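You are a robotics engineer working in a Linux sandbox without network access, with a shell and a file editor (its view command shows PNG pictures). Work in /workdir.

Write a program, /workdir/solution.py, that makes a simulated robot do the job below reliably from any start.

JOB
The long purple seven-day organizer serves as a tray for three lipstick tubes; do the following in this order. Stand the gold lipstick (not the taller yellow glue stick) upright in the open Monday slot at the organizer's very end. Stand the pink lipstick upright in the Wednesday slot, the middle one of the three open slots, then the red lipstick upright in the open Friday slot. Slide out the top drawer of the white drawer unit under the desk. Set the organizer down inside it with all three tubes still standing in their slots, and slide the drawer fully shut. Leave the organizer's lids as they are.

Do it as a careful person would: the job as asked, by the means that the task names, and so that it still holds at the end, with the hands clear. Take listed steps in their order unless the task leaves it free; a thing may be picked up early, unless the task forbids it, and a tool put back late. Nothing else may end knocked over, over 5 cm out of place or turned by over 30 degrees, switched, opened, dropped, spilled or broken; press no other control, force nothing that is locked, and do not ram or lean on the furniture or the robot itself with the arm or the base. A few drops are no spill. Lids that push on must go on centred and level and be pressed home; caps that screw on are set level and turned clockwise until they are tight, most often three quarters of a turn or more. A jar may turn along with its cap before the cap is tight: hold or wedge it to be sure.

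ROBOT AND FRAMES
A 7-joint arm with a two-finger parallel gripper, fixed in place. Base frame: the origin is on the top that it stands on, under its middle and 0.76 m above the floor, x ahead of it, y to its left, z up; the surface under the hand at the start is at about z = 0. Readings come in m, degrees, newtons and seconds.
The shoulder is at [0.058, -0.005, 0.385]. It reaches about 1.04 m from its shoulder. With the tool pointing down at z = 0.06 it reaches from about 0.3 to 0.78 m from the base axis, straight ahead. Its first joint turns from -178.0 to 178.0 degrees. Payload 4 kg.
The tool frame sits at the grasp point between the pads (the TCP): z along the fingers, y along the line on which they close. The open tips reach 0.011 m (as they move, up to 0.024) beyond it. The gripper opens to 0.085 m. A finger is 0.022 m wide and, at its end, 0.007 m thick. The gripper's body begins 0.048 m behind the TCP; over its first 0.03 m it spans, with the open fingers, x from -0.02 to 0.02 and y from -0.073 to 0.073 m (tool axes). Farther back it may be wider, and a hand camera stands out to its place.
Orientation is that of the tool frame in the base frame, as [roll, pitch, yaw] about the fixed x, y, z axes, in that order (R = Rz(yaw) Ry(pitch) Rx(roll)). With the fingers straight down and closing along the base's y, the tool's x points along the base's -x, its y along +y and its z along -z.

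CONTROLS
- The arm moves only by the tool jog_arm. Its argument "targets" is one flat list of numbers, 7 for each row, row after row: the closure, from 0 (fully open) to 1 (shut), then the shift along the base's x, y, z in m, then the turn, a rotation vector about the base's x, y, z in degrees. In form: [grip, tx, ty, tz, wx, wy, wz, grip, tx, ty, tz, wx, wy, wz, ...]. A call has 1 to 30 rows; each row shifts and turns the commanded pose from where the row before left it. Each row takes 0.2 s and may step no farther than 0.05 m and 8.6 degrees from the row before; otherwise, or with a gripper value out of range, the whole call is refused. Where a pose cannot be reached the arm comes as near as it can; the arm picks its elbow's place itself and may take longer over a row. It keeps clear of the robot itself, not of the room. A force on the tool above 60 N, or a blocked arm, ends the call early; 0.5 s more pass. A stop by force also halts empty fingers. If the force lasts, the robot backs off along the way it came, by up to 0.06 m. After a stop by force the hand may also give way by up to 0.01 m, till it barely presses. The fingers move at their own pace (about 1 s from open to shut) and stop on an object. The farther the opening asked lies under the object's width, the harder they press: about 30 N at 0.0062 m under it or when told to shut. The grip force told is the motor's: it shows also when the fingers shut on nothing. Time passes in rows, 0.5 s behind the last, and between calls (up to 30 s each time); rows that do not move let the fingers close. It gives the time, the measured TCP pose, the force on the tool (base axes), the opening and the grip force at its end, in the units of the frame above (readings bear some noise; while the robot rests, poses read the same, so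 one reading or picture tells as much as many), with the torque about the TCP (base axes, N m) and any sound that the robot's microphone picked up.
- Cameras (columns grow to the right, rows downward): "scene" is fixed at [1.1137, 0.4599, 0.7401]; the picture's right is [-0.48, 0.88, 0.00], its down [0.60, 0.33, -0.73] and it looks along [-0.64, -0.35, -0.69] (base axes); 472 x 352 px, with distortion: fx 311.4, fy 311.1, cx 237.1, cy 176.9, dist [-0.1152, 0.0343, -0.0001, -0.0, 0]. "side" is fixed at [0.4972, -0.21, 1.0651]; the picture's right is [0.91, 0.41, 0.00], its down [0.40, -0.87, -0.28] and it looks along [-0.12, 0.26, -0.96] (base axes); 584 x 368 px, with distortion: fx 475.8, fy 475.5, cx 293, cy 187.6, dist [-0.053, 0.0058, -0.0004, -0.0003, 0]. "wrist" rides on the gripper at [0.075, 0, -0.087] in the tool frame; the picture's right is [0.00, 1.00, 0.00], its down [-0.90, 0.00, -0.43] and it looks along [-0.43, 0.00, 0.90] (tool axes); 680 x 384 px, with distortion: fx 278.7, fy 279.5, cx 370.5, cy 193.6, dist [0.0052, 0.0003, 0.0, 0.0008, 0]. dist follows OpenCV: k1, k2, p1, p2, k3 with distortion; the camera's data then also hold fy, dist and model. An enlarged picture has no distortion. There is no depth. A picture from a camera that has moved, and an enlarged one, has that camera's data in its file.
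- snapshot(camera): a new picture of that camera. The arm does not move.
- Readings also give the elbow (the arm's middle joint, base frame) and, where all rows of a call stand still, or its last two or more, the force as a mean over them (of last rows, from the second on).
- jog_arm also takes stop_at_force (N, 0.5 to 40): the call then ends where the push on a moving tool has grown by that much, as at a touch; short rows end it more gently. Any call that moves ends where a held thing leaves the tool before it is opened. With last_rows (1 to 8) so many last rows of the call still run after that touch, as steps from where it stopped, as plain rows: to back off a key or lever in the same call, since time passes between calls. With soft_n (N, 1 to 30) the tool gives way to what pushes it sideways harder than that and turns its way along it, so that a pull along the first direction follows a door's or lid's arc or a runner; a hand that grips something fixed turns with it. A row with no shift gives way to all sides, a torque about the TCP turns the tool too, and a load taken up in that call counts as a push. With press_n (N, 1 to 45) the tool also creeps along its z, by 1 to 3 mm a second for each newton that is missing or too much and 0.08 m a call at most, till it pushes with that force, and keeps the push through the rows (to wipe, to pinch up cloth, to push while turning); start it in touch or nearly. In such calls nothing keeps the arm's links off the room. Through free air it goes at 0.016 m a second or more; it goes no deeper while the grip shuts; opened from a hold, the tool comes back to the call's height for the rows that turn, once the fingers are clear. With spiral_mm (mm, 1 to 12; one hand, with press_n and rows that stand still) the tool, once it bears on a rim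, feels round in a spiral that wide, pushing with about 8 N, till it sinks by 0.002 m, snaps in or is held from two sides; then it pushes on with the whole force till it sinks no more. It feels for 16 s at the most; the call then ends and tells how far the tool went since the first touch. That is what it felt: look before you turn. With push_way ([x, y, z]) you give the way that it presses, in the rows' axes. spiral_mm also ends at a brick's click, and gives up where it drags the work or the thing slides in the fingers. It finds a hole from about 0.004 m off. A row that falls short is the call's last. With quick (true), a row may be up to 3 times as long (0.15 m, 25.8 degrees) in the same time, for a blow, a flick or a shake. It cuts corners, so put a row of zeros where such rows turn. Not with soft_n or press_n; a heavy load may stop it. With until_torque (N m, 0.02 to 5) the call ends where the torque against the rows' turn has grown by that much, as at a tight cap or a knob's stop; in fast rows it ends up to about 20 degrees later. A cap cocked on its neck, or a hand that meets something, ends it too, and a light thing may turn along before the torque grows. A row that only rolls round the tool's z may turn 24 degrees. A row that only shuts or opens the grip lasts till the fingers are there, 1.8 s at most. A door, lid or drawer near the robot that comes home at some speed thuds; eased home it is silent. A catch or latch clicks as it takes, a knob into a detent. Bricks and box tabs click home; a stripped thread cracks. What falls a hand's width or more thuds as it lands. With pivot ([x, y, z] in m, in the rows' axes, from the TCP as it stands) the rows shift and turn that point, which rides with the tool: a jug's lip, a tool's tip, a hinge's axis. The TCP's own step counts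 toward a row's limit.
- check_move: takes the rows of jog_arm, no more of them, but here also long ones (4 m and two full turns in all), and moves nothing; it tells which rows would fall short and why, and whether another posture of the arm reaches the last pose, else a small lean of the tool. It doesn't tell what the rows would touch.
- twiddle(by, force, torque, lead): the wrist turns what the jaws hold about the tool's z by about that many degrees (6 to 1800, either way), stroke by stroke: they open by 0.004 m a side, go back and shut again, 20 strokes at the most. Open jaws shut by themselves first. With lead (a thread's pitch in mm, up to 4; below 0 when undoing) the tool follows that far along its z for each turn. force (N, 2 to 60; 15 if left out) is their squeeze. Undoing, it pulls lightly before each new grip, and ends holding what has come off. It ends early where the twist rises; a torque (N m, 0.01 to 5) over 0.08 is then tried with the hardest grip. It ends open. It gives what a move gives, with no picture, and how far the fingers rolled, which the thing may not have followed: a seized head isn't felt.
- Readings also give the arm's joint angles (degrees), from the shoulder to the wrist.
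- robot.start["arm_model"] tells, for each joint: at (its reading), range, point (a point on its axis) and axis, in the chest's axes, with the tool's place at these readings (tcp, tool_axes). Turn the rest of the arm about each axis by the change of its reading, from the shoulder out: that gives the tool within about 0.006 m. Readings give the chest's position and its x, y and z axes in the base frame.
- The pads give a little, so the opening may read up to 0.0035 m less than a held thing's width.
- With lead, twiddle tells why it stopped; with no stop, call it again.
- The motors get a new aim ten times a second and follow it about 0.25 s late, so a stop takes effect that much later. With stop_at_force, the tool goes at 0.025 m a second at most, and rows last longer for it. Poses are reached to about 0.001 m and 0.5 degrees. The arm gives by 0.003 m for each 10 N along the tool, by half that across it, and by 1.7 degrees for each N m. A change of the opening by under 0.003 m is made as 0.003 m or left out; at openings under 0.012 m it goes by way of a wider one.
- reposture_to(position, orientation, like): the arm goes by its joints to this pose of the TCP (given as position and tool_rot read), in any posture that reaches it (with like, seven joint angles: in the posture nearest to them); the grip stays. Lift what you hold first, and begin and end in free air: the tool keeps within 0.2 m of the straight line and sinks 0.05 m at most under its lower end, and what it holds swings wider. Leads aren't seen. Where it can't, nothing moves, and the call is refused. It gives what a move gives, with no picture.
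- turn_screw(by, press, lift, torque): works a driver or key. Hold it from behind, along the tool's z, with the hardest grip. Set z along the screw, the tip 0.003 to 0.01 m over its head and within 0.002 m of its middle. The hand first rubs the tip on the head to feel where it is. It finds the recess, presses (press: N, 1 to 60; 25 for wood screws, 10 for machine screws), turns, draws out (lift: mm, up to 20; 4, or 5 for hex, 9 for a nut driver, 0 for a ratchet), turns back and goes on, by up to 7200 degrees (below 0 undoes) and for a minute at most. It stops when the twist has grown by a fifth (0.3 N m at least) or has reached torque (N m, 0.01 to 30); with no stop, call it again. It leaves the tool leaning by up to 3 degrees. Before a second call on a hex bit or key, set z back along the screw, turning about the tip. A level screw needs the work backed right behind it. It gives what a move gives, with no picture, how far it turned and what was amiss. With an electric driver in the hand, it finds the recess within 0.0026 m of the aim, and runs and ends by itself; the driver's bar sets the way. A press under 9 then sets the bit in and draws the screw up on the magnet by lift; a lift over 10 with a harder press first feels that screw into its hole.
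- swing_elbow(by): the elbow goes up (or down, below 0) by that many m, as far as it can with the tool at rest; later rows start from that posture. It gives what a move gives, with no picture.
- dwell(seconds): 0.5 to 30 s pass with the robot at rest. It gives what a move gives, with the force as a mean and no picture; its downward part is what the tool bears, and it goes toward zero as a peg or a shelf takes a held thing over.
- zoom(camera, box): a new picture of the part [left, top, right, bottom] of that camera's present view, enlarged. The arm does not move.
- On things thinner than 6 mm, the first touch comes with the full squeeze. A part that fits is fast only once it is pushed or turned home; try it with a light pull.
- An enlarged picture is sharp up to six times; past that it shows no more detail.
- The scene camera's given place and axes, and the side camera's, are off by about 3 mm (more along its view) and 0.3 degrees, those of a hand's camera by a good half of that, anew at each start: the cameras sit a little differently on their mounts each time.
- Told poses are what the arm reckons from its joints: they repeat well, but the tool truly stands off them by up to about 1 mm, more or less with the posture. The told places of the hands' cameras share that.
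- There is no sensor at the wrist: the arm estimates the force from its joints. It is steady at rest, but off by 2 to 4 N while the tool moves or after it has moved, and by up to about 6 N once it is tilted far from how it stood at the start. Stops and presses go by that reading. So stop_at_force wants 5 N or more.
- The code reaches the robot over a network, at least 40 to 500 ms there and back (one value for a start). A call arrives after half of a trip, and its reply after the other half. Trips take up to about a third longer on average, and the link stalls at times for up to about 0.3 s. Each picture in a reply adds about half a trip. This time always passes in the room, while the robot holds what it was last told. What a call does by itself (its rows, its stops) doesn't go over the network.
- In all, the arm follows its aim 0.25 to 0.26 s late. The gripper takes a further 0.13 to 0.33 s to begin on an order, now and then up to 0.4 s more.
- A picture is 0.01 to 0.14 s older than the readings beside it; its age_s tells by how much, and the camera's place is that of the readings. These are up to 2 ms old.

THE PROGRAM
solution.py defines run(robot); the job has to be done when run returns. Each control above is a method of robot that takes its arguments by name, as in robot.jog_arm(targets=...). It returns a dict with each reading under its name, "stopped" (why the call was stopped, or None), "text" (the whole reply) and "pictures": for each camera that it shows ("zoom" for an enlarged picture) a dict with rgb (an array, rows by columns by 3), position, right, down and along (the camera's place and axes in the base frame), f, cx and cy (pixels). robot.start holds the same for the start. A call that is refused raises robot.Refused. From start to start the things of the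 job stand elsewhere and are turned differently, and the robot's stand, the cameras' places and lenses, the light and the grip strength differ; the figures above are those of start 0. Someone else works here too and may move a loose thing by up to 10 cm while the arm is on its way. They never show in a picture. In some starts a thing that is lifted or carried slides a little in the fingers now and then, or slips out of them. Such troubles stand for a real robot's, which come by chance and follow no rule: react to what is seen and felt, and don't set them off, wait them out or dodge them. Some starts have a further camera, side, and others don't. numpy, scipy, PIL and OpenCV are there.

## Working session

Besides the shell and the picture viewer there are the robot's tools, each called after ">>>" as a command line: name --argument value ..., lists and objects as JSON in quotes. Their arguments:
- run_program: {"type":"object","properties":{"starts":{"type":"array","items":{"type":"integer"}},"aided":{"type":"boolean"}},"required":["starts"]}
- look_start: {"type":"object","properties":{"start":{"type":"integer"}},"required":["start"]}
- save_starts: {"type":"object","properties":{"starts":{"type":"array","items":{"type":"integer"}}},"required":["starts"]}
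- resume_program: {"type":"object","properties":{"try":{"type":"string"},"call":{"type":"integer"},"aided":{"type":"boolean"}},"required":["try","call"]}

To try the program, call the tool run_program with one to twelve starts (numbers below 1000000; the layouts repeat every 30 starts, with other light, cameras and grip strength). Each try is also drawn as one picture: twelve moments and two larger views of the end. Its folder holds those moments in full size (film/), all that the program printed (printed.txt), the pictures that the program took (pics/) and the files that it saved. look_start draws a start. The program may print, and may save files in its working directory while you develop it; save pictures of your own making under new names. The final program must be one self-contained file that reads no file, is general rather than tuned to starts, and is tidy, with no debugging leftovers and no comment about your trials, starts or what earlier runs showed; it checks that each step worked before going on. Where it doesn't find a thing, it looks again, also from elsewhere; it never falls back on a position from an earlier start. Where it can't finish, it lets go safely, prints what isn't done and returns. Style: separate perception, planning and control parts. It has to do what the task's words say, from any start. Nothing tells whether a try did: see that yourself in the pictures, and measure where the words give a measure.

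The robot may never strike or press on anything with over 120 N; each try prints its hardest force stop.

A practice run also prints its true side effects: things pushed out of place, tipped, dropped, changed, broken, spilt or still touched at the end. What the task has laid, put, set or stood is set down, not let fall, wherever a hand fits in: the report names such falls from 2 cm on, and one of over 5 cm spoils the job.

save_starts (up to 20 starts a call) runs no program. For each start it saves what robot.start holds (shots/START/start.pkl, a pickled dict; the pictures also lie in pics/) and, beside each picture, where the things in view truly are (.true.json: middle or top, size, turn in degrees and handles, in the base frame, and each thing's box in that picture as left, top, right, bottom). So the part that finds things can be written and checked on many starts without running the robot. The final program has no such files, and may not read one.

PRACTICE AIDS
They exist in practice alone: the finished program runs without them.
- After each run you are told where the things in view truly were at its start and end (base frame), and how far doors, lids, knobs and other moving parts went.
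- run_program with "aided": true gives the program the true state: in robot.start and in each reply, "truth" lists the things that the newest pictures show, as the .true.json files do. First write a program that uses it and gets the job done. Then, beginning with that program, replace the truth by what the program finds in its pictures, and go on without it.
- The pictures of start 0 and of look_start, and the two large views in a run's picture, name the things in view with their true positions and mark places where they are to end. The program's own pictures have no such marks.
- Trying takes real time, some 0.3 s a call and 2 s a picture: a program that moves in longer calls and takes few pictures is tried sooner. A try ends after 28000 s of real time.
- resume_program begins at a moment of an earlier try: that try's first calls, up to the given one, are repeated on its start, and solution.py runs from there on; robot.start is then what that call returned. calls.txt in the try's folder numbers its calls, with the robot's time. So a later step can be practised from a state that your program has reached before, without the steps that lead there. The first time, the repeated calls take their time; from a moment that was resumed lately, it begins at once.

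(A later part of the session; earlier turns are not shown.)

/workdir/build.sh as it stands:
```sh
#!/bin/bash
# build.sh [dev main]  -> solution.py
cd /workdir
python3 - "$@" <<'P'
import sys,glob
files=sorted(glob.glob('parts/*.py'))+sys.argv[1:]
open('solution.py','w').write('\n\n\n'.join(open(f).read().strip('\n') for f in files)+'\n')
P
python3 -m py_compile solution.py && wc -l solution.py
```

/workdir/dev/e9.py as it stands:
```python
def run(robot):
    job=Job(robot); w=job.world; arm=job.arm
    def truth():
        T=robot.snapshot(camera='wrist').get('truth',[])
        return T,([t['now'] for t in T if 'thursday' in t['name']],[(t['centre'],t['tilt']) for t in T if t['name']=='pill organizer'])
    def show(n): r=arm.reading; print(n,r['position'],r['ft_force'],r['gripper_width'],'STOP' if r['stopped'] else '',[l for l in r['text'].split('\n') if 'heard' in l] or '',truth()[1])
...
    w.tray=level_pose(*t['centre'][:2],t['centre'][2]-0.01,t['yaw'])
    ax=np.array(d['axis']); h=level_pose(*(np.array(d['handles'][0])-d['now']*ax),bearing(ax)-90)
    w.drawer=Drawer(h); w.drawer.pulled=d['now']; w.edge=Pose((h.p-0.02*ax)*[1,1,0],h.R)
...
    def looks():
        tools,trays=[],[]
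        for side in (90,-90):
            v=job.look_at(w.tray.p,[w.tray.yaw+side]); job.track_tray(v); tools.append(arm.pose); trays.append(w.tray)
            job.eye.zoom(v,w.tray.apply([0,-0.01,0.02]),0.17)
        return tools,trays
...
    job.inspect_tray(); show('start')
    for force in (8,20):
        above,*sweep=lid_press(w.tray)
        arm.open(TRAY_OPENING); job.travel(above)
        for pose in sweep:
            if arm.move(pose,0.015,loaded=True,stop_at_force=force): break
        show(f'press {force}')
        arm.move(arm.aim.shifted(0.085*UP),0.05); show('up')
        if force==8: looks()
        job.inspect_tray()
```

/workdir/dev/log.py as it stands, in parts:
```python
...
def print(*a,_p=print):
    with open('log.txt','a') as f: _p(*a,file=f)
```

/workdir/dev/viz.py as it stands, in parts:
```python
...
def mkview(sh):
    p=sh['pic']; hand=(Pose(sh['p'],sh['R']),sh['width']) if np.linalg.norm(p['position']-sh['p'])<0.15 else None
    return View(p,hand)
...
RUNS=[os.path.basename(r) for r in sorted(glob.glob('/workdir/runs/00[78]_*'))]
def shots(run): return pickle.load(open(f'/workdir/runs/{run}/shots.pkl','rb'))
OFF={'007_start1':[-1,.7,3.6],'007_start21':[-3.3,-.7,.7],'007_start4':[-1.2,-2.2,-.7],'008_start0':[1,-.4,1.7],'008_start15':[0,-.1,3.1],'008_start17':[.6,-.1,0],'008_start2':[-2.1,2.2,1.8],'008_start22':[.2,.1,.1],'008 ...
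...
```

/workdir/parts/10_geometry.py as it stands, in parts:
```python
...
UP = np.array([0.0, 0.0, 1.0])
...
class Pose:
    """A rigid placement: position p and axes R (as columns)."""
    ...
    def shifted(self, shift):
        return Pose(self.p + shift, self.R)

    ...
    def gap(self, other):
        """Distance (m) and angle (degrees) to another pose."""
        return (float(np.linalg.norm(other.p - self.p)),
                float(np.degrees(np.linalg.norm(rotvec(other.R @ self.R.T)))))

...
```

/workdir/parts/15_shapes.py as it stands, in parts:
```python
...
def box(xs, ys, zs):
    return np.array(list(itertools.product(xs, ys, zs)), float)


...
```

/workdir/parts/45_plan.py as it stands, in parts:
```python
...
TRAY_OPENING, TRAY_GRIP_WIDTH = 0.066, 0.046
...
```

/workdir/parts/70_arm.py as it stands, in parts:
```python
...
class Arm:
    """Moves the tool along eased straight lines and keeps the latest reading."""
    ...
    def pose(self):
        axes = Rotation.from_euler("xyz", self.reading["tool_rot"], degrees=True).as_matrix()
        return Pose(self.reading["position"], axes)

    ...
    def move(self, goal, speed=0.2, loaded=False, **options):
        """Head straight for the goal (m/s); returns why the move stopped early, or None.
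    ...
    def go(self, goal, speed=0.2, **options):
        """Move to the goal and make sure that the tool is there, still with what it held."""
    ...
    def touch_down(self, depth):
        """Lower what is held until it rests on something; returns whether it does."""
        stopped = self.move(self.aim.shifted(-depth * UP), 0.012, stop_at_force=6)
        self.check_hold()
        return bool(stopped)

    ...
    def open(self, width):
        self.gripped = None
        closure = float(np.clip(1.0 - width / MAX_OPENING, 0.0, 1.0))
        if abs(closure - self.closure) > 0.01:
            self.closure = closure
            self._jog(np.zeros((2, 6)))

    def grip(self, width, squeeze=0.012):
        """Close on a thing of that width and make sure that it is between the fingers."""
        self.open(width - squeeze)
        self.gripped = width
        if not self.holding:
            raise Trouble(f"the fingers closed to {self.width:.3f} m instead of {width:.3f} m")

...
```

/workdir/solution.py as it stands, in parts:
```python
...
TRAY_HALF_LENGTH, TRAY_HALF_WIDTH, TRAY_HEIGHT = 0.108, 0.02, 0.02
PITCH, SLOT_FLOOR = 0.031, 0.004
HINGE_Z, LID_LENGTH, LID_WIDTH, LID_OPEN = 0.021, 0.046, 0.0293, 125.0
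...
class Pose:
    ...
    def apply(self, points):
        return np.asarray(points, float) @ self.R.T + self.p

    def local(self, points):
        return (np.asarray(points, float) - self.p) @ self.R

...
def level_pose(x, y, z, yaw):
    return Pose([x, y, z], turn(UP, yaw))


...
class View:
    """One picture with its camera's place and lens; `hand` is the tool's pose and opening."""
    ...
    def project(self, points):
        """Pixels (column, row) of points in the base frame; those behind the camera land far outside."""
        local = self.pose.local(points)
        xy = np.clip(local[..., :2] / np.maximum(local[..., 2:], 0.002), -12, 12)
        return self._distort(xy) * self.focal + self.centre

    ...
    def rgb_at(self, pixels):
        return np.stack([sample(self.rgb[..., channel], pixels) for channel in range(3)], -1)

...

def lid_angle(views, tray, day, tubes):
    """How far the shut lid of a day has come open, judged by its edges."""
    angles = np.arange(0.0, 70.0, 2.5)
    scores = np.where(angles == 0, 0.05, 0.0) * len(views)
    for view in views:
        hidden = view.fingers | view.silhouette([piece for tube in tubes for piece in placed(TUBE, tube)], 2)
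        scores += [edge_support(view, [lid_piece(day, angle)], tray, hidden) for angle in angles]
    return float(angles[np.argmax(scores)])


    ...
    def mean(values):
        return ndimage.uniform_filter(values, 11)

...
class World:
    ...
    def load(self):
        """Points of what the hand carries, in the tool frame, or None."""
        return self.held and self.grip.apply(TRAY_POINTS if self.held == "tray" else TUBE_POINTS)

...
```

>>> resume_program --try "041_start912" --call 202 --aided true

```text
start 912: the program ran to its end; ended at 336 s after 13 calls; force stops 0; side effects: none; picture: runs/044_start912/film.png
truly, at the start (base frame, m): lipstick middle [0.39, -0.05, 0.033], turned 0.0 degrees; pill organizer Monday cell top [0.535, 0.102, 0.004], turned -28.0 degrees; lipstick middle [0.55, -0.06, 0.033], turned 0.0 degrees; pill organizer Wednesday cell top [0.59, 0.073, 0.004], turned -28.0 degrees; lipstick middle [0.37, 0.04, 0.033], turned 0.0 degrees; pill organizer Friday cell top [0.644, 0.045, 0.004], turned -28.0 degrees; desk top drawer middle [0.665, -0.13, -0.171], slid to 0.0 (shut 0.0, open 0.447); pill organizer middle [0.617, 0.059, 0.01], turned -28.0 degrees; seal embosser lever middle [0.48, -0.168, 0.046], turned to -0.0 degrees (shut 0.0, open 7.0); badge press lever middle [0.33, -0.207, 0.117], turned to -0.0 degrees (shut 0.0, open 21.0); lipstick cap middle [0.55, -0.06, 0.052], turned 0.0 degrees; seal embosser middle [0.48, -0.19, 0.02], turned 180.0 degrees; lipstick cap middle [0.39, -0.05, 0.052], turned 0.0 degrees; blank coaster middle [0.62, -0.14, 0.003], turned 0.0 degrees; heat press start button middle [0.525, -0.338, 0.017], slid to -0.0 (shut 0.0, open 0.002); badge press middle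 [0.33, -0.25, 0.07], turned 180.0 degrees
truly, at the end (base frame, m): lipstick middle [0.473, 0.269, -0.169], turned 89.0 degrees; pill organizer Monday cell top [0.472, 0.269, -0.202], turned 0.0 degrees; lipstick middle [0.534, 0.269, -0.169], turned 87.0 degrees; pill organizer Wednesday cell top [0.534, 0.269, -0.202], turned 0.0 degrees; lipstick middle [0.597, 0.27, -0.169], turned 88.0 degrees; pill organizer Friday cell top [0.596, 0.269, -0.202], turned 0.0 degrees; desk top drawer middle [0.665, 0.17, -0.171], slid to 0.3007 (shut 0.0, open 0.447); pill organizer middle [0.565, 0.269, -0.196], turned 0.0 degrees; desk pedestal drawer1 top [0.665, 0.108, -0.206], turned 180.0 degrees; lipstick cap middle [0.534, 0.269, -0.151], turned 87.0 degrees; lipstick cap middle [0.597, 0.27, -0.151], turned 88.0 degrees; pill organizer wednesday lid middle [0.534, 0.303, -0.167], turned to 125.0 degrees (shut 0.0, open 125.0); pill organizer friday lid middle [0.596, 0.303, -0.167], turned to 125.0 degrees (shut 0.0, open 125.0); pill organizer thursday lid middle [0.565, 0.266, -0.184], turned to -0.0 degrees (shut 0.0, open 125.0); lipstick cap middle [0.473, 0.269, -0.151], turned 89.0 degrees; pill organizer tuesday lid middle [0.503, 0.266, -0.184], turned to -0.0 degrees (shut 0.0, open 125.0)
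truly, parts that move: desk top drawer slides from 0 (shut) to 447 (open) mm: 0 at the start, 0 to 300.7 on the way, 300.7 at the end; seal embosser lever turns from 0 (shut) to 7 (open) degrees: -0 at the start, -0 to -0 on the way, -0 at the end; badge press lever turns from 0 (shut) to 21 (open) degrees: -0 at the start, -0 to -0 on the way, -0 at the end; heat press start button slides from 0 (shut) to 2 (open) mm: -0 at the start, -0 to -0 on the way, -0 at the end; pill organizer thursday lid turns from 0 (shut) to 125 (open) degrees: -0 at the start, -0 to -0 on the way, -0 at the end; pill organizer wednesday lid turns from 0 (shut) to 125 (open) degrees: 125 at the start, 125 to 125 on the way, 125 at the end; pill organizer friday lid turns from 0 (shut) to 125 (open) degrees: 125 at the start, 125 to 125 on the way, 125 at the end; pill organizer tuesday lid turns from 0 (shut) to 125 (open) degrees: -0 at the start, -0 to -0 on the way, -0 at the end
[-5.41084539e-04  1.34143600e-05  2.07217104e-01]
Traceback (most recent call last):
  File "solution.py", line 1845, in run
    try: _run(robot)
         ~~~~^^^^^^^
  File "solution.py", line 1772, in run
    job.inspect_tray(); show('start')
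    ~~~~~~~~~~~~~~~~^^
  File "solution.py", line 1402, in inspect_tray
    if self.track_tray(view) < 0.03:
       ~~~~~~~~~~~~~~~^^^^^^
  File "solution.py", line 1379, in track_tray
    raise Trouble("the organizer is not where it was")
<run_path>.Trouble: the organizer is not where it was
```

>>> resume_program --try "041_start906" --call 173 --aided true

```text
start 906: the program ran to its end; ended at 357 s after 49 calls; force stops 0; side effects: none; picture: runs/045_start906/film.png
truly, at the start (base frame, m): lipstick middle [0.49, -0.05, 0.033], turned 0.0 degrees; pill organizer Monday cell top [0.763, 0.122, 0.004], turned -108.0 degrees; lipstick middle [0.65, -0.06, 0.033], turned 0.0 degrees; pill organizer Wednesday cell top [0.744, 0.063, 0.004], turned -108.0 degrees; lipstick middle [0.47, 0.04, 0.033], turned 0.0 degrees; pill organizer Friday cell top [0.726, 0.003, 0.004], turned -108.0 degrees; desk top drawer middle [0.765, -0.13, -0.171], slid to 0.0 (shut 0.0, open 0.447); pill organizer middle [0.735, 0.033, 0.01], turned -108.0 degrees; lipstick cap middle [0.47, 0.04, 0.052], turned 0.0 degrees; lipstick cap middle [0.49, -0.05, 0.052], turned 0.0 degrees
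truly, at the end (base frame, m): lipstick middle [0.755, 0.268, -0.169], turned -133.0 degrees; pill organizer Monday cell top [0.758, 0.269, -0.202], turned -180.0 degrees; lipstick middle [0.697, 0.268, -0.169], turned -57.0 degrees; pill organizer Wednesday cell top [0.696, 0.269, -0.202], turned -180.0 degrees; lipstick middle [0.634, 0.268, -0.169], turned -87.0 degrees; pill organizer Friday cell top [0.634, 0.269, -0.202], turned -180.0 degrees; desk top drawer middle [0.765, 0.169, -0.171], slid to 0.2995 (shut 0.0, open 0.447); pill organizer middle [0.665, 0.269, -0.196], turned -180.0 degrees; desk pedestal drawer1 top [0.765, 0.107, -0.206], turned 180.0 degrees; lipstick cap middle [0.634, 0.268, -0.151], turned -87.0 degrees; lipstick cap middle [0.697, 0.268, -0.151], turned -57.0 degrees; lipstick cap middle [0.755, 0.268, -0.151], turned -133.0 degrees; pill organizer friday lid middle [0.634, 0.235, -0.167], turned to 125.0 degrees (shut 0.0, open 125.0); pill organizer wednesday lid middle [0.696, 0.235, -0.167], turned to 125.0 degrees (shut 0.0, open 125.0); glue stick cap middle [0.545, 0.124, -0.13], turned 178.0 degrees; pill organizer monday lid middle [0.758, 0.235, -0.167], turned to 125.0 degrees (shut 0.0, open 125.0)
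truly, parts that move: desk top drawer slides from 0 (shut) to 447 (open) mm: 0 at the start, 0 to 299.5 on the way, 299.5 at the end; pill organizer tuesday lid turns from 0 (shut) to 125 (open) degrees: -0 at the start, -0 to -0 on the way, -0 at the end; pill organizer wednesday lid turns from 0 (shut) to 125 (open) degrees: 125 at the start, 125 to 125 on the way, 125 at the end; pill organizer monday lid turns from 0 (shut) to 125 (open) degrees: 125 at the start, 125 to 125 on the way, 125 at the end; pill organizer thursday lid turns from 0 (shut) to 125 (open) degrees: -0 at the start, -0 to 5.2 on the way, 5.2 at the end; pill organizer friday lid turns from 0 (shut) to 125 (open) degrees: 125 at the start, 125 to 125 on the way, 125 at the end; seal embosser lever turns from 0 (shut) to 7 (open) degrees: -0 at the start, -0 to -0 on the way, -0 at the end; badge press lever turns from 0 (shut) to 21 (open) degrees: -0 at the start, -0 to -0 on the way, -0 at the end
[ 0.00070926 -0.00192059  0.20571525]
start [0.6654, 0.2601, 0.1523] [0.2, 0.8, 0.7] 0.0655   ([], [([0.665, 0.269, -0.196], 0)])
press 8 [0.6656, 0.2449, 0.0313] [0.2, -0.5, 0.7] 0.0655   ([5.2], [([0.665, 0.269, -0.196], 0)])
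up [0.6658, 0.2451, 0.1159] [1.3, -1.1, -0.8] 0.0655   ([], [([0.665, 0.269, -0.196], 0)])
press 20 [0.6643, 0.2446, 0.0315] [0.2, -0.9, 0.2] 0.0655   ([5.2], [([0.665, 0.269, -0.196], 0)])
up [0.6641, 0.2443, 0.1163] [1.2, -0.7, -0.1] 0.0655   ([], [([0.665, 0.269, -0.196], 0)])
```

```bash
cd /workdir && python3 - <<'E'
s=open('dev/e9.py').read()
s=s.replace("job.eye.offset=off\n","job.eye.offset=off*[1,1,0]\n")
s=s.replace("    def looks():","    if arm.pose.gap(w.tray)[0]<0.04:\n        arm.grip(TRAY_GRIP_WIDTH); arm.go(arm.aim.shifted(0.03*UP),0.04); arm.touch_down(0.05); arm.open(TRAY_OPENING); arm.go(arm.aim.shifted(0.1*UP),0.06)\n    def looks():")
s=s.replace("d=[t for t in T if t['name']=='desk top drawer'][0]","d=[t for t in T+robot.snapshot(camera='scene')['truth'] if t['name']=='desk top drawer'][0]")
open('dev/e9.py','w').write(s)
E
./build.sh dev/e9.py dev/wrap.py
```

```text
1850 solution.py
```

>>> resume_program --try "041_start906" --call 173 --aided true

```text
start 906: the program ran to its end; ended at 355 s after 46 calls; force stops 0; side effects: none; picture: runs/046_start906/film.png
truly, at the start (base frame, m): lipstick middle [0.49, -0.05, 0.033], turned 0.0 degrees; pill organizer Monday cell top [0.763, 0.122, 0.004], turned -108.0 degrees; lipstick middle [0.65, -0.06, 0.033], turned 0.0 degrees; pill organizer Wednesday cell top [0.744, 0.063, 0.004], turned -108.0 degrees; lipstick middle [0.47, 0.04, 0.033], turned 0.0 degrees; pill organizer Friday cell top [0.726, 0.003, 0.004], turned -108.0 degrees; desk top drawer middle [0.765, -0.13, -0.171], slid to 0.0 (shut 0.0, open 0.447); pill organizer middle [0.735, 0.033, 0.01], turned -108.0 degrees; lipstick cap middle [0.47, 0.04, 0.052], turned 0.0 degrees; lipstick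 cap middle [0.49, -0.05, 0.052], turned 0.0 degrees
truly, at the end (base frame, m): lipstick middle [0.758, 0.267, -0.169], turned -133.0 degrees; pill organizer Monday cell top [0.762, 0.269, -0.202], turned -180.0 degrees; lipstick middle [0.7, 0.268, -0.169], turned -57.0 degrees; pill organizer Wednesday cell top [0.7, 0.269, -0.202], turned -180.0 degrees; lipstick middle [0.638, 0.268, -0.169], turned -87.0 degrees; pill organizer Friday cell top [0.638, 0.269, -0.202], turned -180.0 degrees; desk top drawer middle [0.765, 0.169, -0.171], slid to 0.2995 (shut 0.0, open 0.447); pill organizer middle [0.669, 0.269, -0.196], turned -180.0 degrees; desk pedestal drawer1 top [0.765, 0.107, -0.206], turned 180.0 degrees; lipstick cap middle [0.638, 0.268, -0.151], turned -87.0 degrees; lipstick cap middle [0.7, 0.268, -0.151], turned -57.0 degrees; pill organizer friday lid middle [0.638, 0.235, -0.167], turned to 125.0 degrees (shut 0.0, open 125.0); pill organizer wednesday lid middle [0.7, 0.235, -0.167], turned to 125.0 degrees (shut 0.0, open 125.0); pill organizer thursday lid middle [0.669, 0.272, -0.182], turned to 5.2 degrees (shut 0.0, open 125.0); lipstick cap middle [0.758, 0.267, -0.151], turned -133.0 degrees; pill organizer saturday lid middle [0.607, 0.272, -0.184], turned to -0.0 degrees (shut 0.0, open 125.0)
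truly, parts that move: desk top drawer slides from 0 (shut) to 447 (open) mm: 0 at the start, 0 to 299.6 on the way, 299.5 at the end; pill organizer friday lid turns from 0 (shut) to 125 (open) degrees: 125 at the start, 125 to 125 on the way, 125 at the end; pill organizer wednesday lid turns from 0 (shut) to 125 (open) degrees: 125 at the start, 125 to 125 on the way, 125 at the end; pill organizer thursday lid turns from 0 (shut) to 125 (open) degrees: 5.2 at the start, 4.2 to 5.2 on the way, 5.2 at the end; pill organizer saturday lid turns from 0 (shut) to 125 (open) degrees: -0 at the start, -0 to -0 on the way, -0 at the end; pill organizer tuesday lid turns from 0 (shut) to 125 (open) degrees: -0 at the start, -0 to -0 on the way, -0 at the end; pill organizer monday lid turns from 0 (shut) to 125 (open) degrees: 125 at the start, 125 to 125 on the way, 125 at the end
[ 0.00079948 -0.00187338  0.20571051]
start [0.6631, 0.2598, -0.0522] [0.8, 1.1, 0.3] 0.0655   ([5.2], [([0.665, 0.269, -0.196], 0)])
press 8 [0.6669, 0.2451, -0.1634] [-1.3, -0.7, 0.9] 0.0655 STOP  ([5.0], [([0.667, 0.27, -0.196], 0)])
up [0.6651, 0.2447, -0.0797] [0.5, -1.7, -1.1] 0.0655   ([5.2], [([0.666, 0.27, -0.196], 0)])
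press 20 [0.6691, 0.2511, -0.1669] [-1.4, 3.1, 9.6] 0.068   ([4.2], [([0.67, 0.27, -0.197], 0)])
up [0.6659, 0.246, -0.0903] [2.1, -1.2, -0.6] 0.0655   ([5.2], [([0.669, 0.269, -0.196], 0)])
```

>>> resume_program --try "041_start912" --call 189 --aided true

```text
start 912: the program ran to its end; ended at 377 s after 52 calls; force stops 0; side effects: none; picture: runs/047_start912/film.png
truly, at the start (base frame, m): lipstick middle [0.39, -0.05, 0.033], turned 0.0 degrees; pill organizer Monday cell top [0.535, 0.102, 0.004], turned -28.0 degrees; lipstick middle [0.55, -0.06, 0.033], turned 0.0 degrees; pill organizer Wednesday cell top [0.59, 0.073, 0.004], turned -28.0 degrees; lipstick middle [0.37, 0.04, 0.033], turned 0.0 degrees; pill organizer Friday cell top [0.644, 0.045, 0.004], turned -28.0 degrees; desk top drawer middle [0.665, -0.13, -0.171], slid to 0.0 (shut 0.0, open 0.447); pill organizer middle [0.617, 0.059, 0.01], turned -28.0 degrees; seal embosser lever middle [0.48, -0.168, 0.046], turned to -0.0 degrees (shut 0.0, open 7.0); badge press lever middle [0.33, -0.207, 0.117], turned to -0.0 degrees (shut 0.0, open 21.0); lipstick cap middle [0.55, -0.06, 0.052], turned 0.0 degrees; seal embosser middle [0.48, -0.19, 0.02], turned 180.0 degrees; lipstick cap middle [0.39, -0.05, 0.052], turned 0.0 degrees; blank coaster middle [0.62, -0.14, 0.003], turned 0.0 degrees; heat press start button middle [0.525, -0.338, 0.017], slid to -0.0 (shut 0.0, open 0.002); badge press middle [0.33, -0.25, 0.07], turned 180.0 degrees
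truly, at the end (base frame, m): lipstick middle [0.539, 0.104, 0.037], turned 61.0 degrees; pill organizer Monday cell top [0.538, 0.104, 0.004], turned -28.0 degrees; lipstick middle [0.593, 0.076, 0.037], turned 59.0 degrees; pill organizer Wednesday cell top [0.593, 0.075, 0.004], turned -28.0 degrees; lipstick middle [0.649, 0.047, 0.037], turned 60.0 degrees; pill organizer Friday cell top [0.648, 0.046, 0.004], turned -28.0 degrees; desk top drawer middle [0.665, 0.17, -0.171], slid to 0.3007 (shut 0.0, open 0.447); pill organizer middle [0.62, 0.061, 0.01], turned -28.0 degrees; desk pedestal drawer1 top [0.665, 0.108, -0.206], turned 180.0 degrees; lipstick cap middle [0.593, 0.076, 0.056], turned 59.0 degrees; lipstick cap middle [0.649, 0.047, 0.056], turned 60.0 degrees; pill organizer wednesday lid middle [0.609, 0.105, 0.039], turned to 125.0 degrees (shut 0.0, open 125.0); pill organizer friday lid middle [0.664, 0.076, 0.039], turned to 125.0 degrees (shut 0.0, open 125.0); pill organizer thursday lid middle [0.619, 0.058, 0.022], turned to -0.0 degrees (shut 0.0, open 125.0); lipstick cap middle [0.539, 0.104, 0.056], turned 61.0 degrees; pill organizer tuesday lid middle [0.564, 0.087, 0.022], turned to -0.0 degrees (shut 0.0, open 125.0)
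truly, parts that move: desk top drawer slides from 0 (shut) to 447 (open) mm: 0 at the start, 0 to 300.7 on the way, 300.7 at the end; seal embosser lever turns from 0 (shut) to 7 (open) degrees: -0 at the start, -0 to -0 on the way, -0 at the end; badge press lever turns from 0 (shut) to 21 (open) degrees: -0 at the start, -0 to -0 on the way, -0 at the end; heat press start button slides from 0 (shut) to 2 (open) mm: -0 at the start, -0 to -0 on the way, -0 at the end; pill organizer thursday lid turns from 0 (shut) to 125 (open) degrees: -0 at the start, -0 to 0.1 on the way, -0 at the end; pill organizer wednesday lid turns from 0 (shut) to 125 (open) degrees: 125 at the start, 125 to 125 on the way, 125 at the end; pill organizer friday lid turns from 0 (shut) to 125 (open) degrees: 125 at the start, 125 to 125 on the way, 125 at the end; pill organizer tuesday lid turns from 0 (shut) to 125 (open) degrees: -0 at the start, -0 to -0 on the way, -0 at the end
[-6.10311339e-04 -9.79168351e-05  1.37270919e-03]
start [0.6228, 0.0714, 0.1508] [0.9, 0.3, 1.1] 0.0661   ([0.1], [([0.619, 0.06, 0.01], 0)])
press 8 [0.631, 0.0834, 0.0401] [-1.6, 0.9, 1.8] 0.0661 STOP  ([-0.0], [([0.619, 0.06, 0.01], 0)])
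up [0.6299, 0.083, 0.1251] [0.2, 0.4, 0.1] 0.0661   ([-0.0], [([0.619, 0.06, 0.01], 0)])
press 20 [0.6309, 0.0808, 0.0381] [-6.4, -1.9, 16.3] 0.068   ([-0.0], [([0.62, 0.061, 0.01], 0)])
up [0.6305, 0.0827, 0.1151] [0.0, 0.1, 3.5] 0.0661   ([-0.0], [([0.62, 0.061, 0.01], 0)])
```

```bash
cd /workdir && cat > dev/e8.py <<'E'
def run(robot):
    arm=Arm(robot); base=arm.aim
    def lid():
        T=robot.snapshot(camera='wrist').get('truth',[])
        return [t['now'] for t in T if 'thursday' in t['name']]+[(round(t['centre'][2],3),t['tilt']) for t in T if t['name']=='pill organizer']
    print('z0',base.p[2])
    for z,sq in ((0.033,0.012),(0.030,0.012),(0.027,0.012),(0.024,0.004),(0.024,0.012),(0.022,0.012),(0.0235,0.012)):
        arm.move(Pose([*base.p[:2],z],base.R),0.03)
        arm.grip(TRAY_GRIP_WIDTH,sq); a=lid(); f=arm.reading['finger_force']
        arm.go(arm.aim.shifted(0.03*UP),0.04); b=lid()
        arm.touch_down(0.05); c=lid(); zz=arm.pose.p[2]
        arm.open(TRAY_OPENING); d=lid()
        print(z,sq,f,a,b,c,round(zz,4),d)
        if d[0]>3: break
E
./build.sh dev/e8.py
```

```text
1768 solution.py
```

>>> resume_program --try "041_start906" --call 160 --aided true

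```text
start 906: the program ran to its end; ended at 298 s after 36 calls; force stops 0; side effects: none; picture: runs/048_start906/film.png
truly, at the start (base frame, m): lipstick middle [0.49, -0.05, 0.033], turned 0.0 degrees; pill organizer Monday cell top [0.763, 0.122, 0.004], turned -108.0 degrees; lipstick middle [0.65, -0.06, 0.033], turned 0.0 degrees; pill organizer Wednesday cell top [0.744, 0.063, 0.004], turned -108.0 degrees; lipstick middle [0.47, 0.04, 0.033], turned 0.0 degrees; pill organizer Friday cell top [0.726, 0.003, 0.004], turned -108.0 degrees; desk top drawer middle [0.765, -0.13, -0.171], slid to 0.0 (shut 0.0, open 0.447); pill organizer middle [0.735, 0.033, 0.01], turned -108.0 degrees; lipstick cap middle [0.47, 0.04, 0.052], turned 0.0 degrees; lipstick cap middle [0.49, -0.05, 0.052], turned 0.0 degrees
truly, at the end (base frame, m): lipstick middle [0.764, 0.12, 0.037], turned -60.0 degrees; pill organizer Monday cell top [0.764, 0.123, 0.004], turned -107.0 degrees; lipstick middle [0.746, 0.065, 0.037], turned 16.0 degrees; pill organizer Wednesday cell top [0.745, 0.064, 0.004], turned -107.0 degrees; pill organizer Friday cell top [0.727, 0.005, 0.004], turned -107.0 degrees; desk top drawer middle [0.765, 0.169, -0.171], slid to 0.2995 (shut 0.0, open 0.447); pill organizer middle [0.736, 0.034, 0.01], turned -107.0 degrees; desk pedestal drawer1 top [0.765, 0.107, -0.206], turned 180.0 degrees; pill organizer thursday lid middle [0.734, 0.035, 0.025], turned to 6.5 degrees (shut 0.0, open 125.0); lipstick cap middle [0.728, 0.005, 0.056], turned -15.0 degrees; lipstick cap middle [0.746, 0.065, 0.056], turned 16.0 degrees; pill organizer friday lid middle [0.759, -0.005, 0.04], turned to 124.0 degrees (shut 0.0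, open 125.0); pill organizer wednesday lid middle [0.778, 0.054, 0.039], turned to 125.0 degrees (shut 0.0, open 125.0); pill organizer saturday lid middle [0.715, -0.024, 0.022], turned to -0.0 degrees (shut 0.0, open 125.0); pill organizer tuesday lid middle [0.752, 0.094, 0.022], turned to -0.0 degrees (shut 0.0, open 125.0); pill organizer sunday lid middle [0.706, -0.054, 0.022], turned to -0.0 degrees (shut 0.0, open 125.0)
truly, parts that move: desk top drawer slides from 0 (shut) to 447 (open) mm: 0 at the start, 0 to 299.5 on the way, 299.5 at the end; pill organizer tuesday lid turns from 0 (shut) to 125 (open) degrees: -0 at the start, -0 to -0 on the way, -0 at the end; pill organizer wednesday lid turns from 0 (shut) to 125 (open) degrees: 125 at the start, 125 to 125 on the way, 125 at the end; pill organizer monday lid turns from 0 (shut) to 125 (open) degrees: 125 at the start, 125 to 125 on the way, 125 at the end; pill organizer thursday lid turns from 0 (shut) to 125 (open) degrees: -0 at the start, -0 to 6.5 on the way, 6.5 at the end; pill organizer friday lid turns from 0 (shut) to 125 (open) degrees: 125 at the start, 124 to 125 on the way, 124 at the end; seal embosser lever turns from 0 (shut) to 7 (open) degrees: -0 at the start, -0 to -0 on the way, -0 at the end; badge press lever turns from 0 (shut) to 21 (open) degrees: -0 at the start, -0 to -0 on the way, -0 at the end
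z0 0.0238
0.033 0.012 30.8 [-0.0, (0.01, 0)] [-0.0, (0.04, 0)] [-0.0, (0.01, 0)] 0.0339 [0.0, (0.01, 0)]
0.03 0.012 30.5 [-0.0, (0.01, 0)] [-0.0, (0.04, 0)] [-0.0, (0.01, 0)] 0.0296 [0.0, (0.01, 0)]
0.027 0.012 31.2 [-0.0, (0.01, 0)] [-0.0, (0.04, 0)] [-0.0, (0.01, 0)] 0.0273 [0.0, (0.01, 0)]
0.024 0.004 18.1 [-0.0, (0.01, 0)] [-0.0, (0.04, 0)] [6.3, (0.01, 1)] 0.0291 [6.5, (0.01, 0)]
```

>>> resume_program --try "041_start912" --call 189 --aided true

```text
start 912: the program ran to its end; ended at 373 s after 63 calls; force stops 0; side effects: none; picture: runs/049_start912/film.png
truly, at the start (base frame, m): lipstick middle [0.39, -0.05, 0.033], turned 0.0 degrees; pill organizer Monday cell top [0.535, 0.102, 0.004], turned -28.0 degrees; lipstick middle [0.55, -0.06, 0.033], turned 0.0 degrees; pill organizer Wednesday cell top [0.59, 0.073, 0.004], turned -28.0 degrees; lipstick middle [0.37, 0.04, 0.033], turned 0.0 degrees; pill organizer Friday cell top [0.644, 0.045, 0.004], turned -28.0 degrees; desk top drawer middle [0.665, -0.13, -0.171], slid to 0.0 (shut 0.0, open 0.447); pill organizer middle [0.617, 0.059, 0.01], turned -28.0 degrees; seal embosser lever middle [0.48, -0.168, 0.046], turned to -0.0 degrees (shut 0.0, open 7.0); badge press lever middle [0.33, -0.207, 0.117], turned to -0.0 degrees (shut 0.0, open 21.0); lipstick cap middle [0.55, -0.06, 0.052], turned 0.0 degrees; seal embosser middle [0.48, -0.19, 0.02], turned 180.0 degrees; lipstick cap middle [0.39, -0.05, 0.052], turned 0.0 degrees; blank coaster middle [0.62, -0.14, 0.003], turned 0.0 degrees; heat press start button middle [0.525, -0.338, 0.017], slid to -0.0 (shut 0.0, open 0.002); badge press middle [0.33, -0.25, 0.07], turned 180.0 degrees
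truly, at the end (base frame, m): pill organizer Monday cell top [0.537, 0.103, 0.004], turned -28.0 degrees; lipstick middle [0.593, 0.075, 0.037], turned 60.0 degrees; pill organizer Wednesday cell top [0.592, 0.074, 0.004], turned -28.0 degrees; lipstick middle [0.649, 0.046, 0.037], turned 60.0 degrees; pill organizer Friday cell top [0.647, 0.045, 0.004], turned -28.0 degrees; desk top drawer middle [0.665, 0.17, -0.171], slid to 0.3007 (shut 0.0, open 0.447); pill organizer middle [0.62, 0.06, 0.01], turned -28.0 degrees; desk pedestal drawer1 top [0.665, 0.108, -0.206], turned 180.0 degrees; pill organizer thursday lid middle [0.618, 0.057, 0.022], turned to 0.1 degrees (shut 0.0, open 125.0); lipstick cap middle [0.593, 0.075, 0.056], turned 60.0 degrees; lipstick cap middle [0.649, 0.046, 0.056], turned 60.0 degrees; pill organizer wednesday lid middle [0.608, 0.104, 0.039], turned to 125.0 degrees (shut 0.0, open 125.0); pill organizer friday lid middle [0.663, 0.075, 0.039], turned to 125.0 degrees (shut 0.0, open 125.0); pill organizer tuesday lid middle [0.563, 0.086, 0.022], turned to -0.0 degrees (shut 0.0, open 125.0); pill organizer saturday lid middle [0.673, 0.028, 0.022], turned to -0.0 degrees (shut 0.0, open 125.0); pill organizer sunday lid middle [0.701, 0.014, 0.022], turned to -0.0 degrees (shut 0.0, open 125.0)
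truly, parts that move: desk top drawer slides from 0 (shut) to 447 (open) mm: 0 at the start, 0 to 300.7 on the way, 300.7 at the end; seal embosser lever turns from 0 (shut) to 7 (open) degrees: -0 at the start, -0 to -0 on the way, -0 at the end; badge press lever turns from 0 (shut) to 21 (open) degrees: -0 at the start, -0 to -0 on the way, -0 at the end; heat press start button slides from 0 (shut) to 2 (open) mm: -0 at the start, -0 to -0 on the way, -0 at the end; pill organizer thursday lid turns from 0 (shut) to 125 (open) degrees: -0 at the start, -0 to 0.1 on the way, 0.1 at the end; pill organizer wednesday lid turns from 0 (shut) to 125 (open) degrees: 125 at the start, 125 to 125 on the way, 125 at the end; pill organizer friday lid turns from 0 (shut) to 125 (open) degrees: 125 at the start, 125 to 125 on the way, 125 at the end; pill organizer tuesday lid turns from 0 (shut) to 125 (open) degrees: -0 at the start, -0 to -0 on the way, -0 at the end
z0 0.0222
0.033 0.012 37.5 [-0.0, (0.01, 0)] [-0.0, (0.04, 0)] [-0.0, (0.01, 0)] 0.0334 [0.0, (0.01, 0)]
0.03 0.012 38.1 [-0.0, (0.01, 0)] [-0.0, (0.04, 0)] [-0.0, (0.01, 0)] 0.0302 [0.1, (0.01, 0)]
0.027 0.012 38.0 [-0.0, (0.01, 0)] [-0.0, (0.041, 0)] [-0.0, (0.01, 0)] 0.0267 [0.1, (0.01, 0)]
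0.024 0.004 18.1 [-0.0, (0.01, 0)] [-0.0, (0.04, 0)] [-0.0, (0.01, 0)] 0.0238 [-0.0, (0.01, 0)]
0.024 0.012 38.1 [-0.0, (0.01, 0)] [-0.0, (0.041, 0)] [-0.0, (0.01, 0)] 0.0243 [0.0, (0.01, 0)]
0.022 0.012 37.9 [-0.0, (0.01, 0)] [-0.0, (0.04, 0)] [-0.0, (0.01, 0)] 0.0225 [0.1, (0.01, 0)]
0.0235 0.012 37.6 [-0.0, (0.01, 0)] [-0.0, (0.041, 0)] [-0.0, (0.01, 0)] 0.0231 [0.1, (0.01, 0)]
```

```bash
cd /workdir && ./build.sh >/dev/null && sed -n 30,52p parts/25_fit.py && grep -n "def box" -A5 parts/15_shapes.py && grep -n "def nshots" -A14 dev/viz.py && cat > dev/lip.py <<'E'
import sys,glob,pickle,re
sys.path.insert(0,'/workdir')
from solution import *
exec(open('/workdir/dev/lipf.py').read())
import ast
out=[]
for d in sorted(glob.glob('/workdir/runs/0[234]*/shots.pkl')):
    L=open(d.replace('shots.pkl','log.txt')).read().split('\n'); S=None
    for i,l in enumerate(L):
        if not l.startswith('  PIC'): continue
        nxt=L[i+1:i+7]
        m=re.search(r'find_tray +\((\[.*?\]) y(\S+) t',nxt[0]) if nxt else None
        if not m or not(any('lid_angle' in x for x in nxt[:5]) or '/046' in d or '/047' in d): continue
        S=S or pickle.load(open(d,'rb')); k=int(l.split()[1]); s=S[k]
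        p=dict(s['pic']); p['rgb']=cv2.imdecode(p['png'],1); tool=Pose(s['p'],s['R']); p['position']=p['position']-tool.R@s['off']
        v=View(p,(tool,s['width'])); tray=level_pose(*(np.array(ast.literal_eval(m.group(1)))/1e3),float(m.group(2)))
        la=[x.split()[1] for x in nxt[:5] if 'lid_angle' in x]
        tr=[t['now'] for t in s['truth'] if 'thursday' in t['name']]
        out.append((d.split('/')[3],k,round(tray.local(v.pose.p)[1],3),round(lip_rise(v,tray,0)*1e3,1),la,tr))
a=np.array([(o[2],o[3]) for o in out])
for side in (1,-1):
    b=a[np.sign(a[:,0])==side,1]; print(side,len(b),np.percentile(b,[0,5,25,50,75,90]).round(2))
for o in out:
    if abs(o[3])>1.2 or any(float(x)>0 for x in o[4]) or any(x>1 for x in o[5]): print(o)
E
cat > dev/lipf.py <<'E'
def lip_rise(view, tray, day):
    """How much higher the lip of a lid stands than the lips of the shut lids on either side of it."""
    lip = np.array([day * PITCH, TRAY_HALF_WIDTH - LID_LENGTH, HINGE_Z])
    steps, places = np.arange(-0.004, 0.004, 0.0002), []
    for middle in (-2 * PITCH - 0.006, 0.0, 2 * PITCH + 0.006):
        lines = lip + box(middle + np.linspace(-0.006, 0.006, 13), steps, [0.0]).reshape(13, -1, 3)
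        rgb = view.rgb_at(view.project(tray.apply(lines))).mean(0)
        slope = np.diff(rgb[:, 2] - rgb[:, 1])
        places.append(np.average(steps[1:], weights=(slope - slope.max() / 2).clip(0) + 1e-9))
    eye = tray.local(view.pose.p) - lip
    return float(((places[0] + places[2]) / 2 - places[1]) * eye[2] / eye[1])
E
python3 dev/lip.py
```

```text
def find_edges(view, colour, pixels, normals, reach, hidden):
    """Search along the normals for an edge where the colour ends: offsets in pixels, and weights."""
    step, side = 0.5, 4
    offsets = np.arange(-reach - side * step, reach + side * step + 0.1, step)
    lines = pixels[:, None] + offsets[:, None] * normals[:, None]
    rgb = view.rgb_at(lines)

    def either_side(values):
        sums = np.cumsum(values, 1) / side
        return sums[:, side:-side] - sums[:, :-2 * side], sums[:, 2 * side:] - sums[:, side:-side]

    inner, outer = either_side(sample(view.colour(colour), lines))
    contrast = np.linalg.norm(np.subtract(*either_side(np.log(rgb + 20))), axis=-1)
    strength = np.tanh(contrast / 0.3) * (1 - 0.9 * outer) * (0.4 + 0.6 * inner)
    strength[np.add(*either_side(sample(hidden, lines, outside=1.0))) > 0.01] = 0
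    best = np.argmax(strength * np.exp(-0.5 * (offsets[side:-side] / reach) ** 2), 1)
    rows = np.arange(len(pixels))
    profile = rgb[rows[:, None], best[:, None] + np.arange(2 * side + 1)]
    profile -= profile[:, -1:]
    covered = np.sum(profile * profile[:, :1], -1) / (np.sum(profile[:, :1] ** 2, -1) + 1.0)
    found = offsets[best] + step * (np.clip(covered, 0, 1).sum(1) - 0.5)
    return found, np.where(strength[rows, best] > 0.2, strength[rows, best], 0.0)

3:def box(xs, ys, zs):
4-    return np.array(list(itertools.product(xs, ys, zs)), float)
5-
6-
7-def rod(start, end, radius, sides=24, bevel=0.001):
8-    axes = axes_along(np.subtract(end, start))
35:def nshots(run):
36-    S=pickle.load(open(glob.glob(f'/workdir/runs/{run}*/shots.pkl')[0],'rb'))
37-    for s in S:
38-        if 'png' in s['pic']: s['pic']['rgb']=cv2.imdecode(s['pic'].pop('png'),1)
39-    return S
40-def nview(sh):
41-    p=dict(sh['pic']); p['position']=p['position']-sh['R']@sh['off']
42-    return View(p,(Pose(sh['p'],sh['R']),sh['width']))
1 47 [-0.5  -0.3   0.    0.    0.3   3.42]
-1 24 [-0.7  -0.68 -0.22  0.3   5.32  6.46]
('023_start8', 36, np.float64(0.067), 5.3, ['0.0000'], [10.4])
('024_start8', 6, np.float64(-0.064), 17.4, ['17.5000'], [14.4])
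('024_start8', 7, np.float64(-0.066), 5.4, ['0.0000'], [5.2])
('037_start617', 40, np.float64(0.063), 6.0, ['25.0000'], [])
('037_start617', 41, np.float64(0.064), 3.0, ['0.0000'], [])
('037_start617', 45, np.float64(0.065), 3.6, ['0.0000'], [])
('039_start617', 0, np.float64(0.063), 6.1, ['22.5000'], [26.2])
('040_start617', 0, np.float64(0.063), 6.0, ['40.0000'], [26.2])
('046_start906', 0, np.float64(0.064), 3.0, [], [5.2])
('046_start906', 2, np.float64(-0.062), 5.9, [], [5.2])
('046_start906', 4, np.float64(-0.065), 6.7, [], [5.2])
('046_start906', 5, np.float64(0.064), 3.3, [], [5.2])
('046_start906', 7, np.float64(-0.064), 5.4, [], [5.2])
('046_start906', 9, np.float64(-0.064), 7.1, [], [5.2])
('046_start906', 10, np.float64(-0.066), 5.3, [], [5.2])
```

```bash
cd /workdir && ls parts dev old && cat build.sh && wc -l parts/* && cat dev/lipf.py && cat dev/e9.py
```

```text
dev:
c1.py
c2.py
common.py
e1.py
e2.py
e3.py
e4.py
e5.py
e6.py
e7.py
e8.py
e9.py
ed.py
ev.py
f1.py
fault.py
h1.py
lg.py
lip.py
lipf.py
log.py
m1.py
m2.py
m3.py
p1.py
pm.py
s1.py
seed.py
seedx.py
sh.py
show.py
starts.py
sv.py
t1.py
t10.py
t11.py
t12.py
t13.py
t14.py
t15.py
t16.py
t17.py
t18.py
t19.py
t2.py
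t20.py
t21.py
t22.py
t23.py
t24.py
t25.py
t26.py
t27.py
t28.py
t29.py
t3.py
t30.py
t31.py
t4.py
t5.py
t6.py
t7.py
t8.py
t9.py
viz.py
wrap.py

old:
50_kinematics.py
70_arm.py
70_arm_dev.py
parts_017
parts_020
parts_027
parts_030
parts_041
solution_017.py
solution_020.py
solution_027.py
solution_030_wrap.py
solution_031.py
solution_041.py

parts:
00_head.py
05_const.py
10_geometry.py
15_shapes.py
20_camera.py
25_fit.py
30_find.py
40_world.py
45_plan.py
70_arm.py
80_job.py
#!/bin/bash
# build.sh [dev main]  -> solution.py
cd /workdir
python3 - "$@" <<'P'
import sys,glob
files=sorted(glob.glob('parts/*.py'))+sys.argv[1:]
open('solution.py','w').write('\n\n\n'.join(open(f).read().strip('\n') for f in files)+'\n')
P
python3 -m py_compile solution.py && wc -l solution.py
   10 parts/00_head.py
   32 parts/05_const.py
  106 parts/10_geometry.py
   77 parts/15_shapes.py
   78 parts/20_camera.py
  110 parts/25_fit.py
  347 parts/30_find.py
  132 parts/40_world.py
  229 parts/45_plan.py
  139 parts/70_arm.py
  472 parts/80_job.py
 1732 total
def lip_rise(view, tray, day):
    """How much higher the lip of a lid stands than the lips of the shut lids on either side of it."""
    lip = np.array([day * PITCH, TRAY_HALF_WIDTH - LID_LENGTH, HINGE_Z])
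    steps, places = np.arange(-0.004, 0.004, 0.0002), []
    for middle in (-2 * PITCH - 0.006, 0.0, 2 * PITCH + 0.006):
        lines = lip + box(middle + np.linspace(-0.006, 0.006, 13), steps, [0.0]).reshape(13, -1, 3)
        rgb = view.rgb_at(view.project(tray.apply(lines))).mean(0)
        slope = np.diff(rgb[:, 2] - rgb[:, 1])
        places.append(np.average(steps[1:], weights=(slope - slope.max() / 2).clip(0) + 1e-9))
    eye = tray.local(view.pose.p) - lip
    return float(((places[0] + places[2]) / 2 - places[1]) * eye[2] / eye[1])
def run(robot):
    job=Job(robot); w=job.world; arm=job.arm
    def truth():
        T=robot.snapshot(camera='wrist').get('truth',[])
        return T,([t['now'] for t in T if 'thursday' in t['name']],[(t['centre'],t['tilt']) for t in T if t['name']=='pill organizer'])
    def show(n): r=arm.reading; print(n,r['position'],r['ft_force'],r['gripper_width'],'STOP' if r['stopped'] else '',[l for l in r['text'].split('\n') if 'heard' in l] or '',truth()[1])
    T,_=truth(); t=[t for t in T if t['name']=='pill organizer'][0]; d=[t for t in T+robot.snapshot(camera='scene')['truth'] if t['name']=='desk top drawer'][0]
    w.tray=level_pose(*t['centre'][:2],t['centre'][2]-0.01,t['yaw'])
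    ax=np.array(d['axis']); h=level_pose(*(np.array(d['handles'][0])-d['now']*ax),bearing(ax)-90)
    w.drawer=Drawer(h); w.drawer.pulled=d['now']; w.edge=Pose((h.p-0.02*ax)*[1,1,0],h.R)
    if arm.pose.gap(w.tray)[0]<0.04:
        arm.grip(TRAY_GRIP_WIDTH); arm.go(arm.aim.shifted(0.03*UP),0.04); arm.touch_down(0.05); arm.open(TRAY_OPENING); arm.go(arm.aim.shifted(0.1*UP),0.06)
    def looks():
        tools,trays=[],[]
        for side in (90,-90):
            v=job.look_at(w.tray.p,[w.tray.yaw+side]); job.track_tray(v); tools.append(arm.pose); trays.append(w.tray)
            job.eye.zoom(v,w.tray.apply([0,-0.01,0.02]),0.17)
        return tools,trays
    tools,trays=looks(); off=camera_offset(tools,trays); print(off); job.eye.offset=off*[1,1,0]
    job.inspect_tray(); show('start')
    for force in (8,20):
        above,*sweep=lid_press(w.tray)
        arm.open(TRAY_OPENING); job.travel(above)
        for pose in sweep:
            if arm.move(pose,0.015,loaded=True,stop_at_force=force): break
        show(f'press {force}')
        arm.move(arm.aim.shifted(0.085*UP),0.05); show('up')
        if force==8: looks()
        job.inspect_tray()
```

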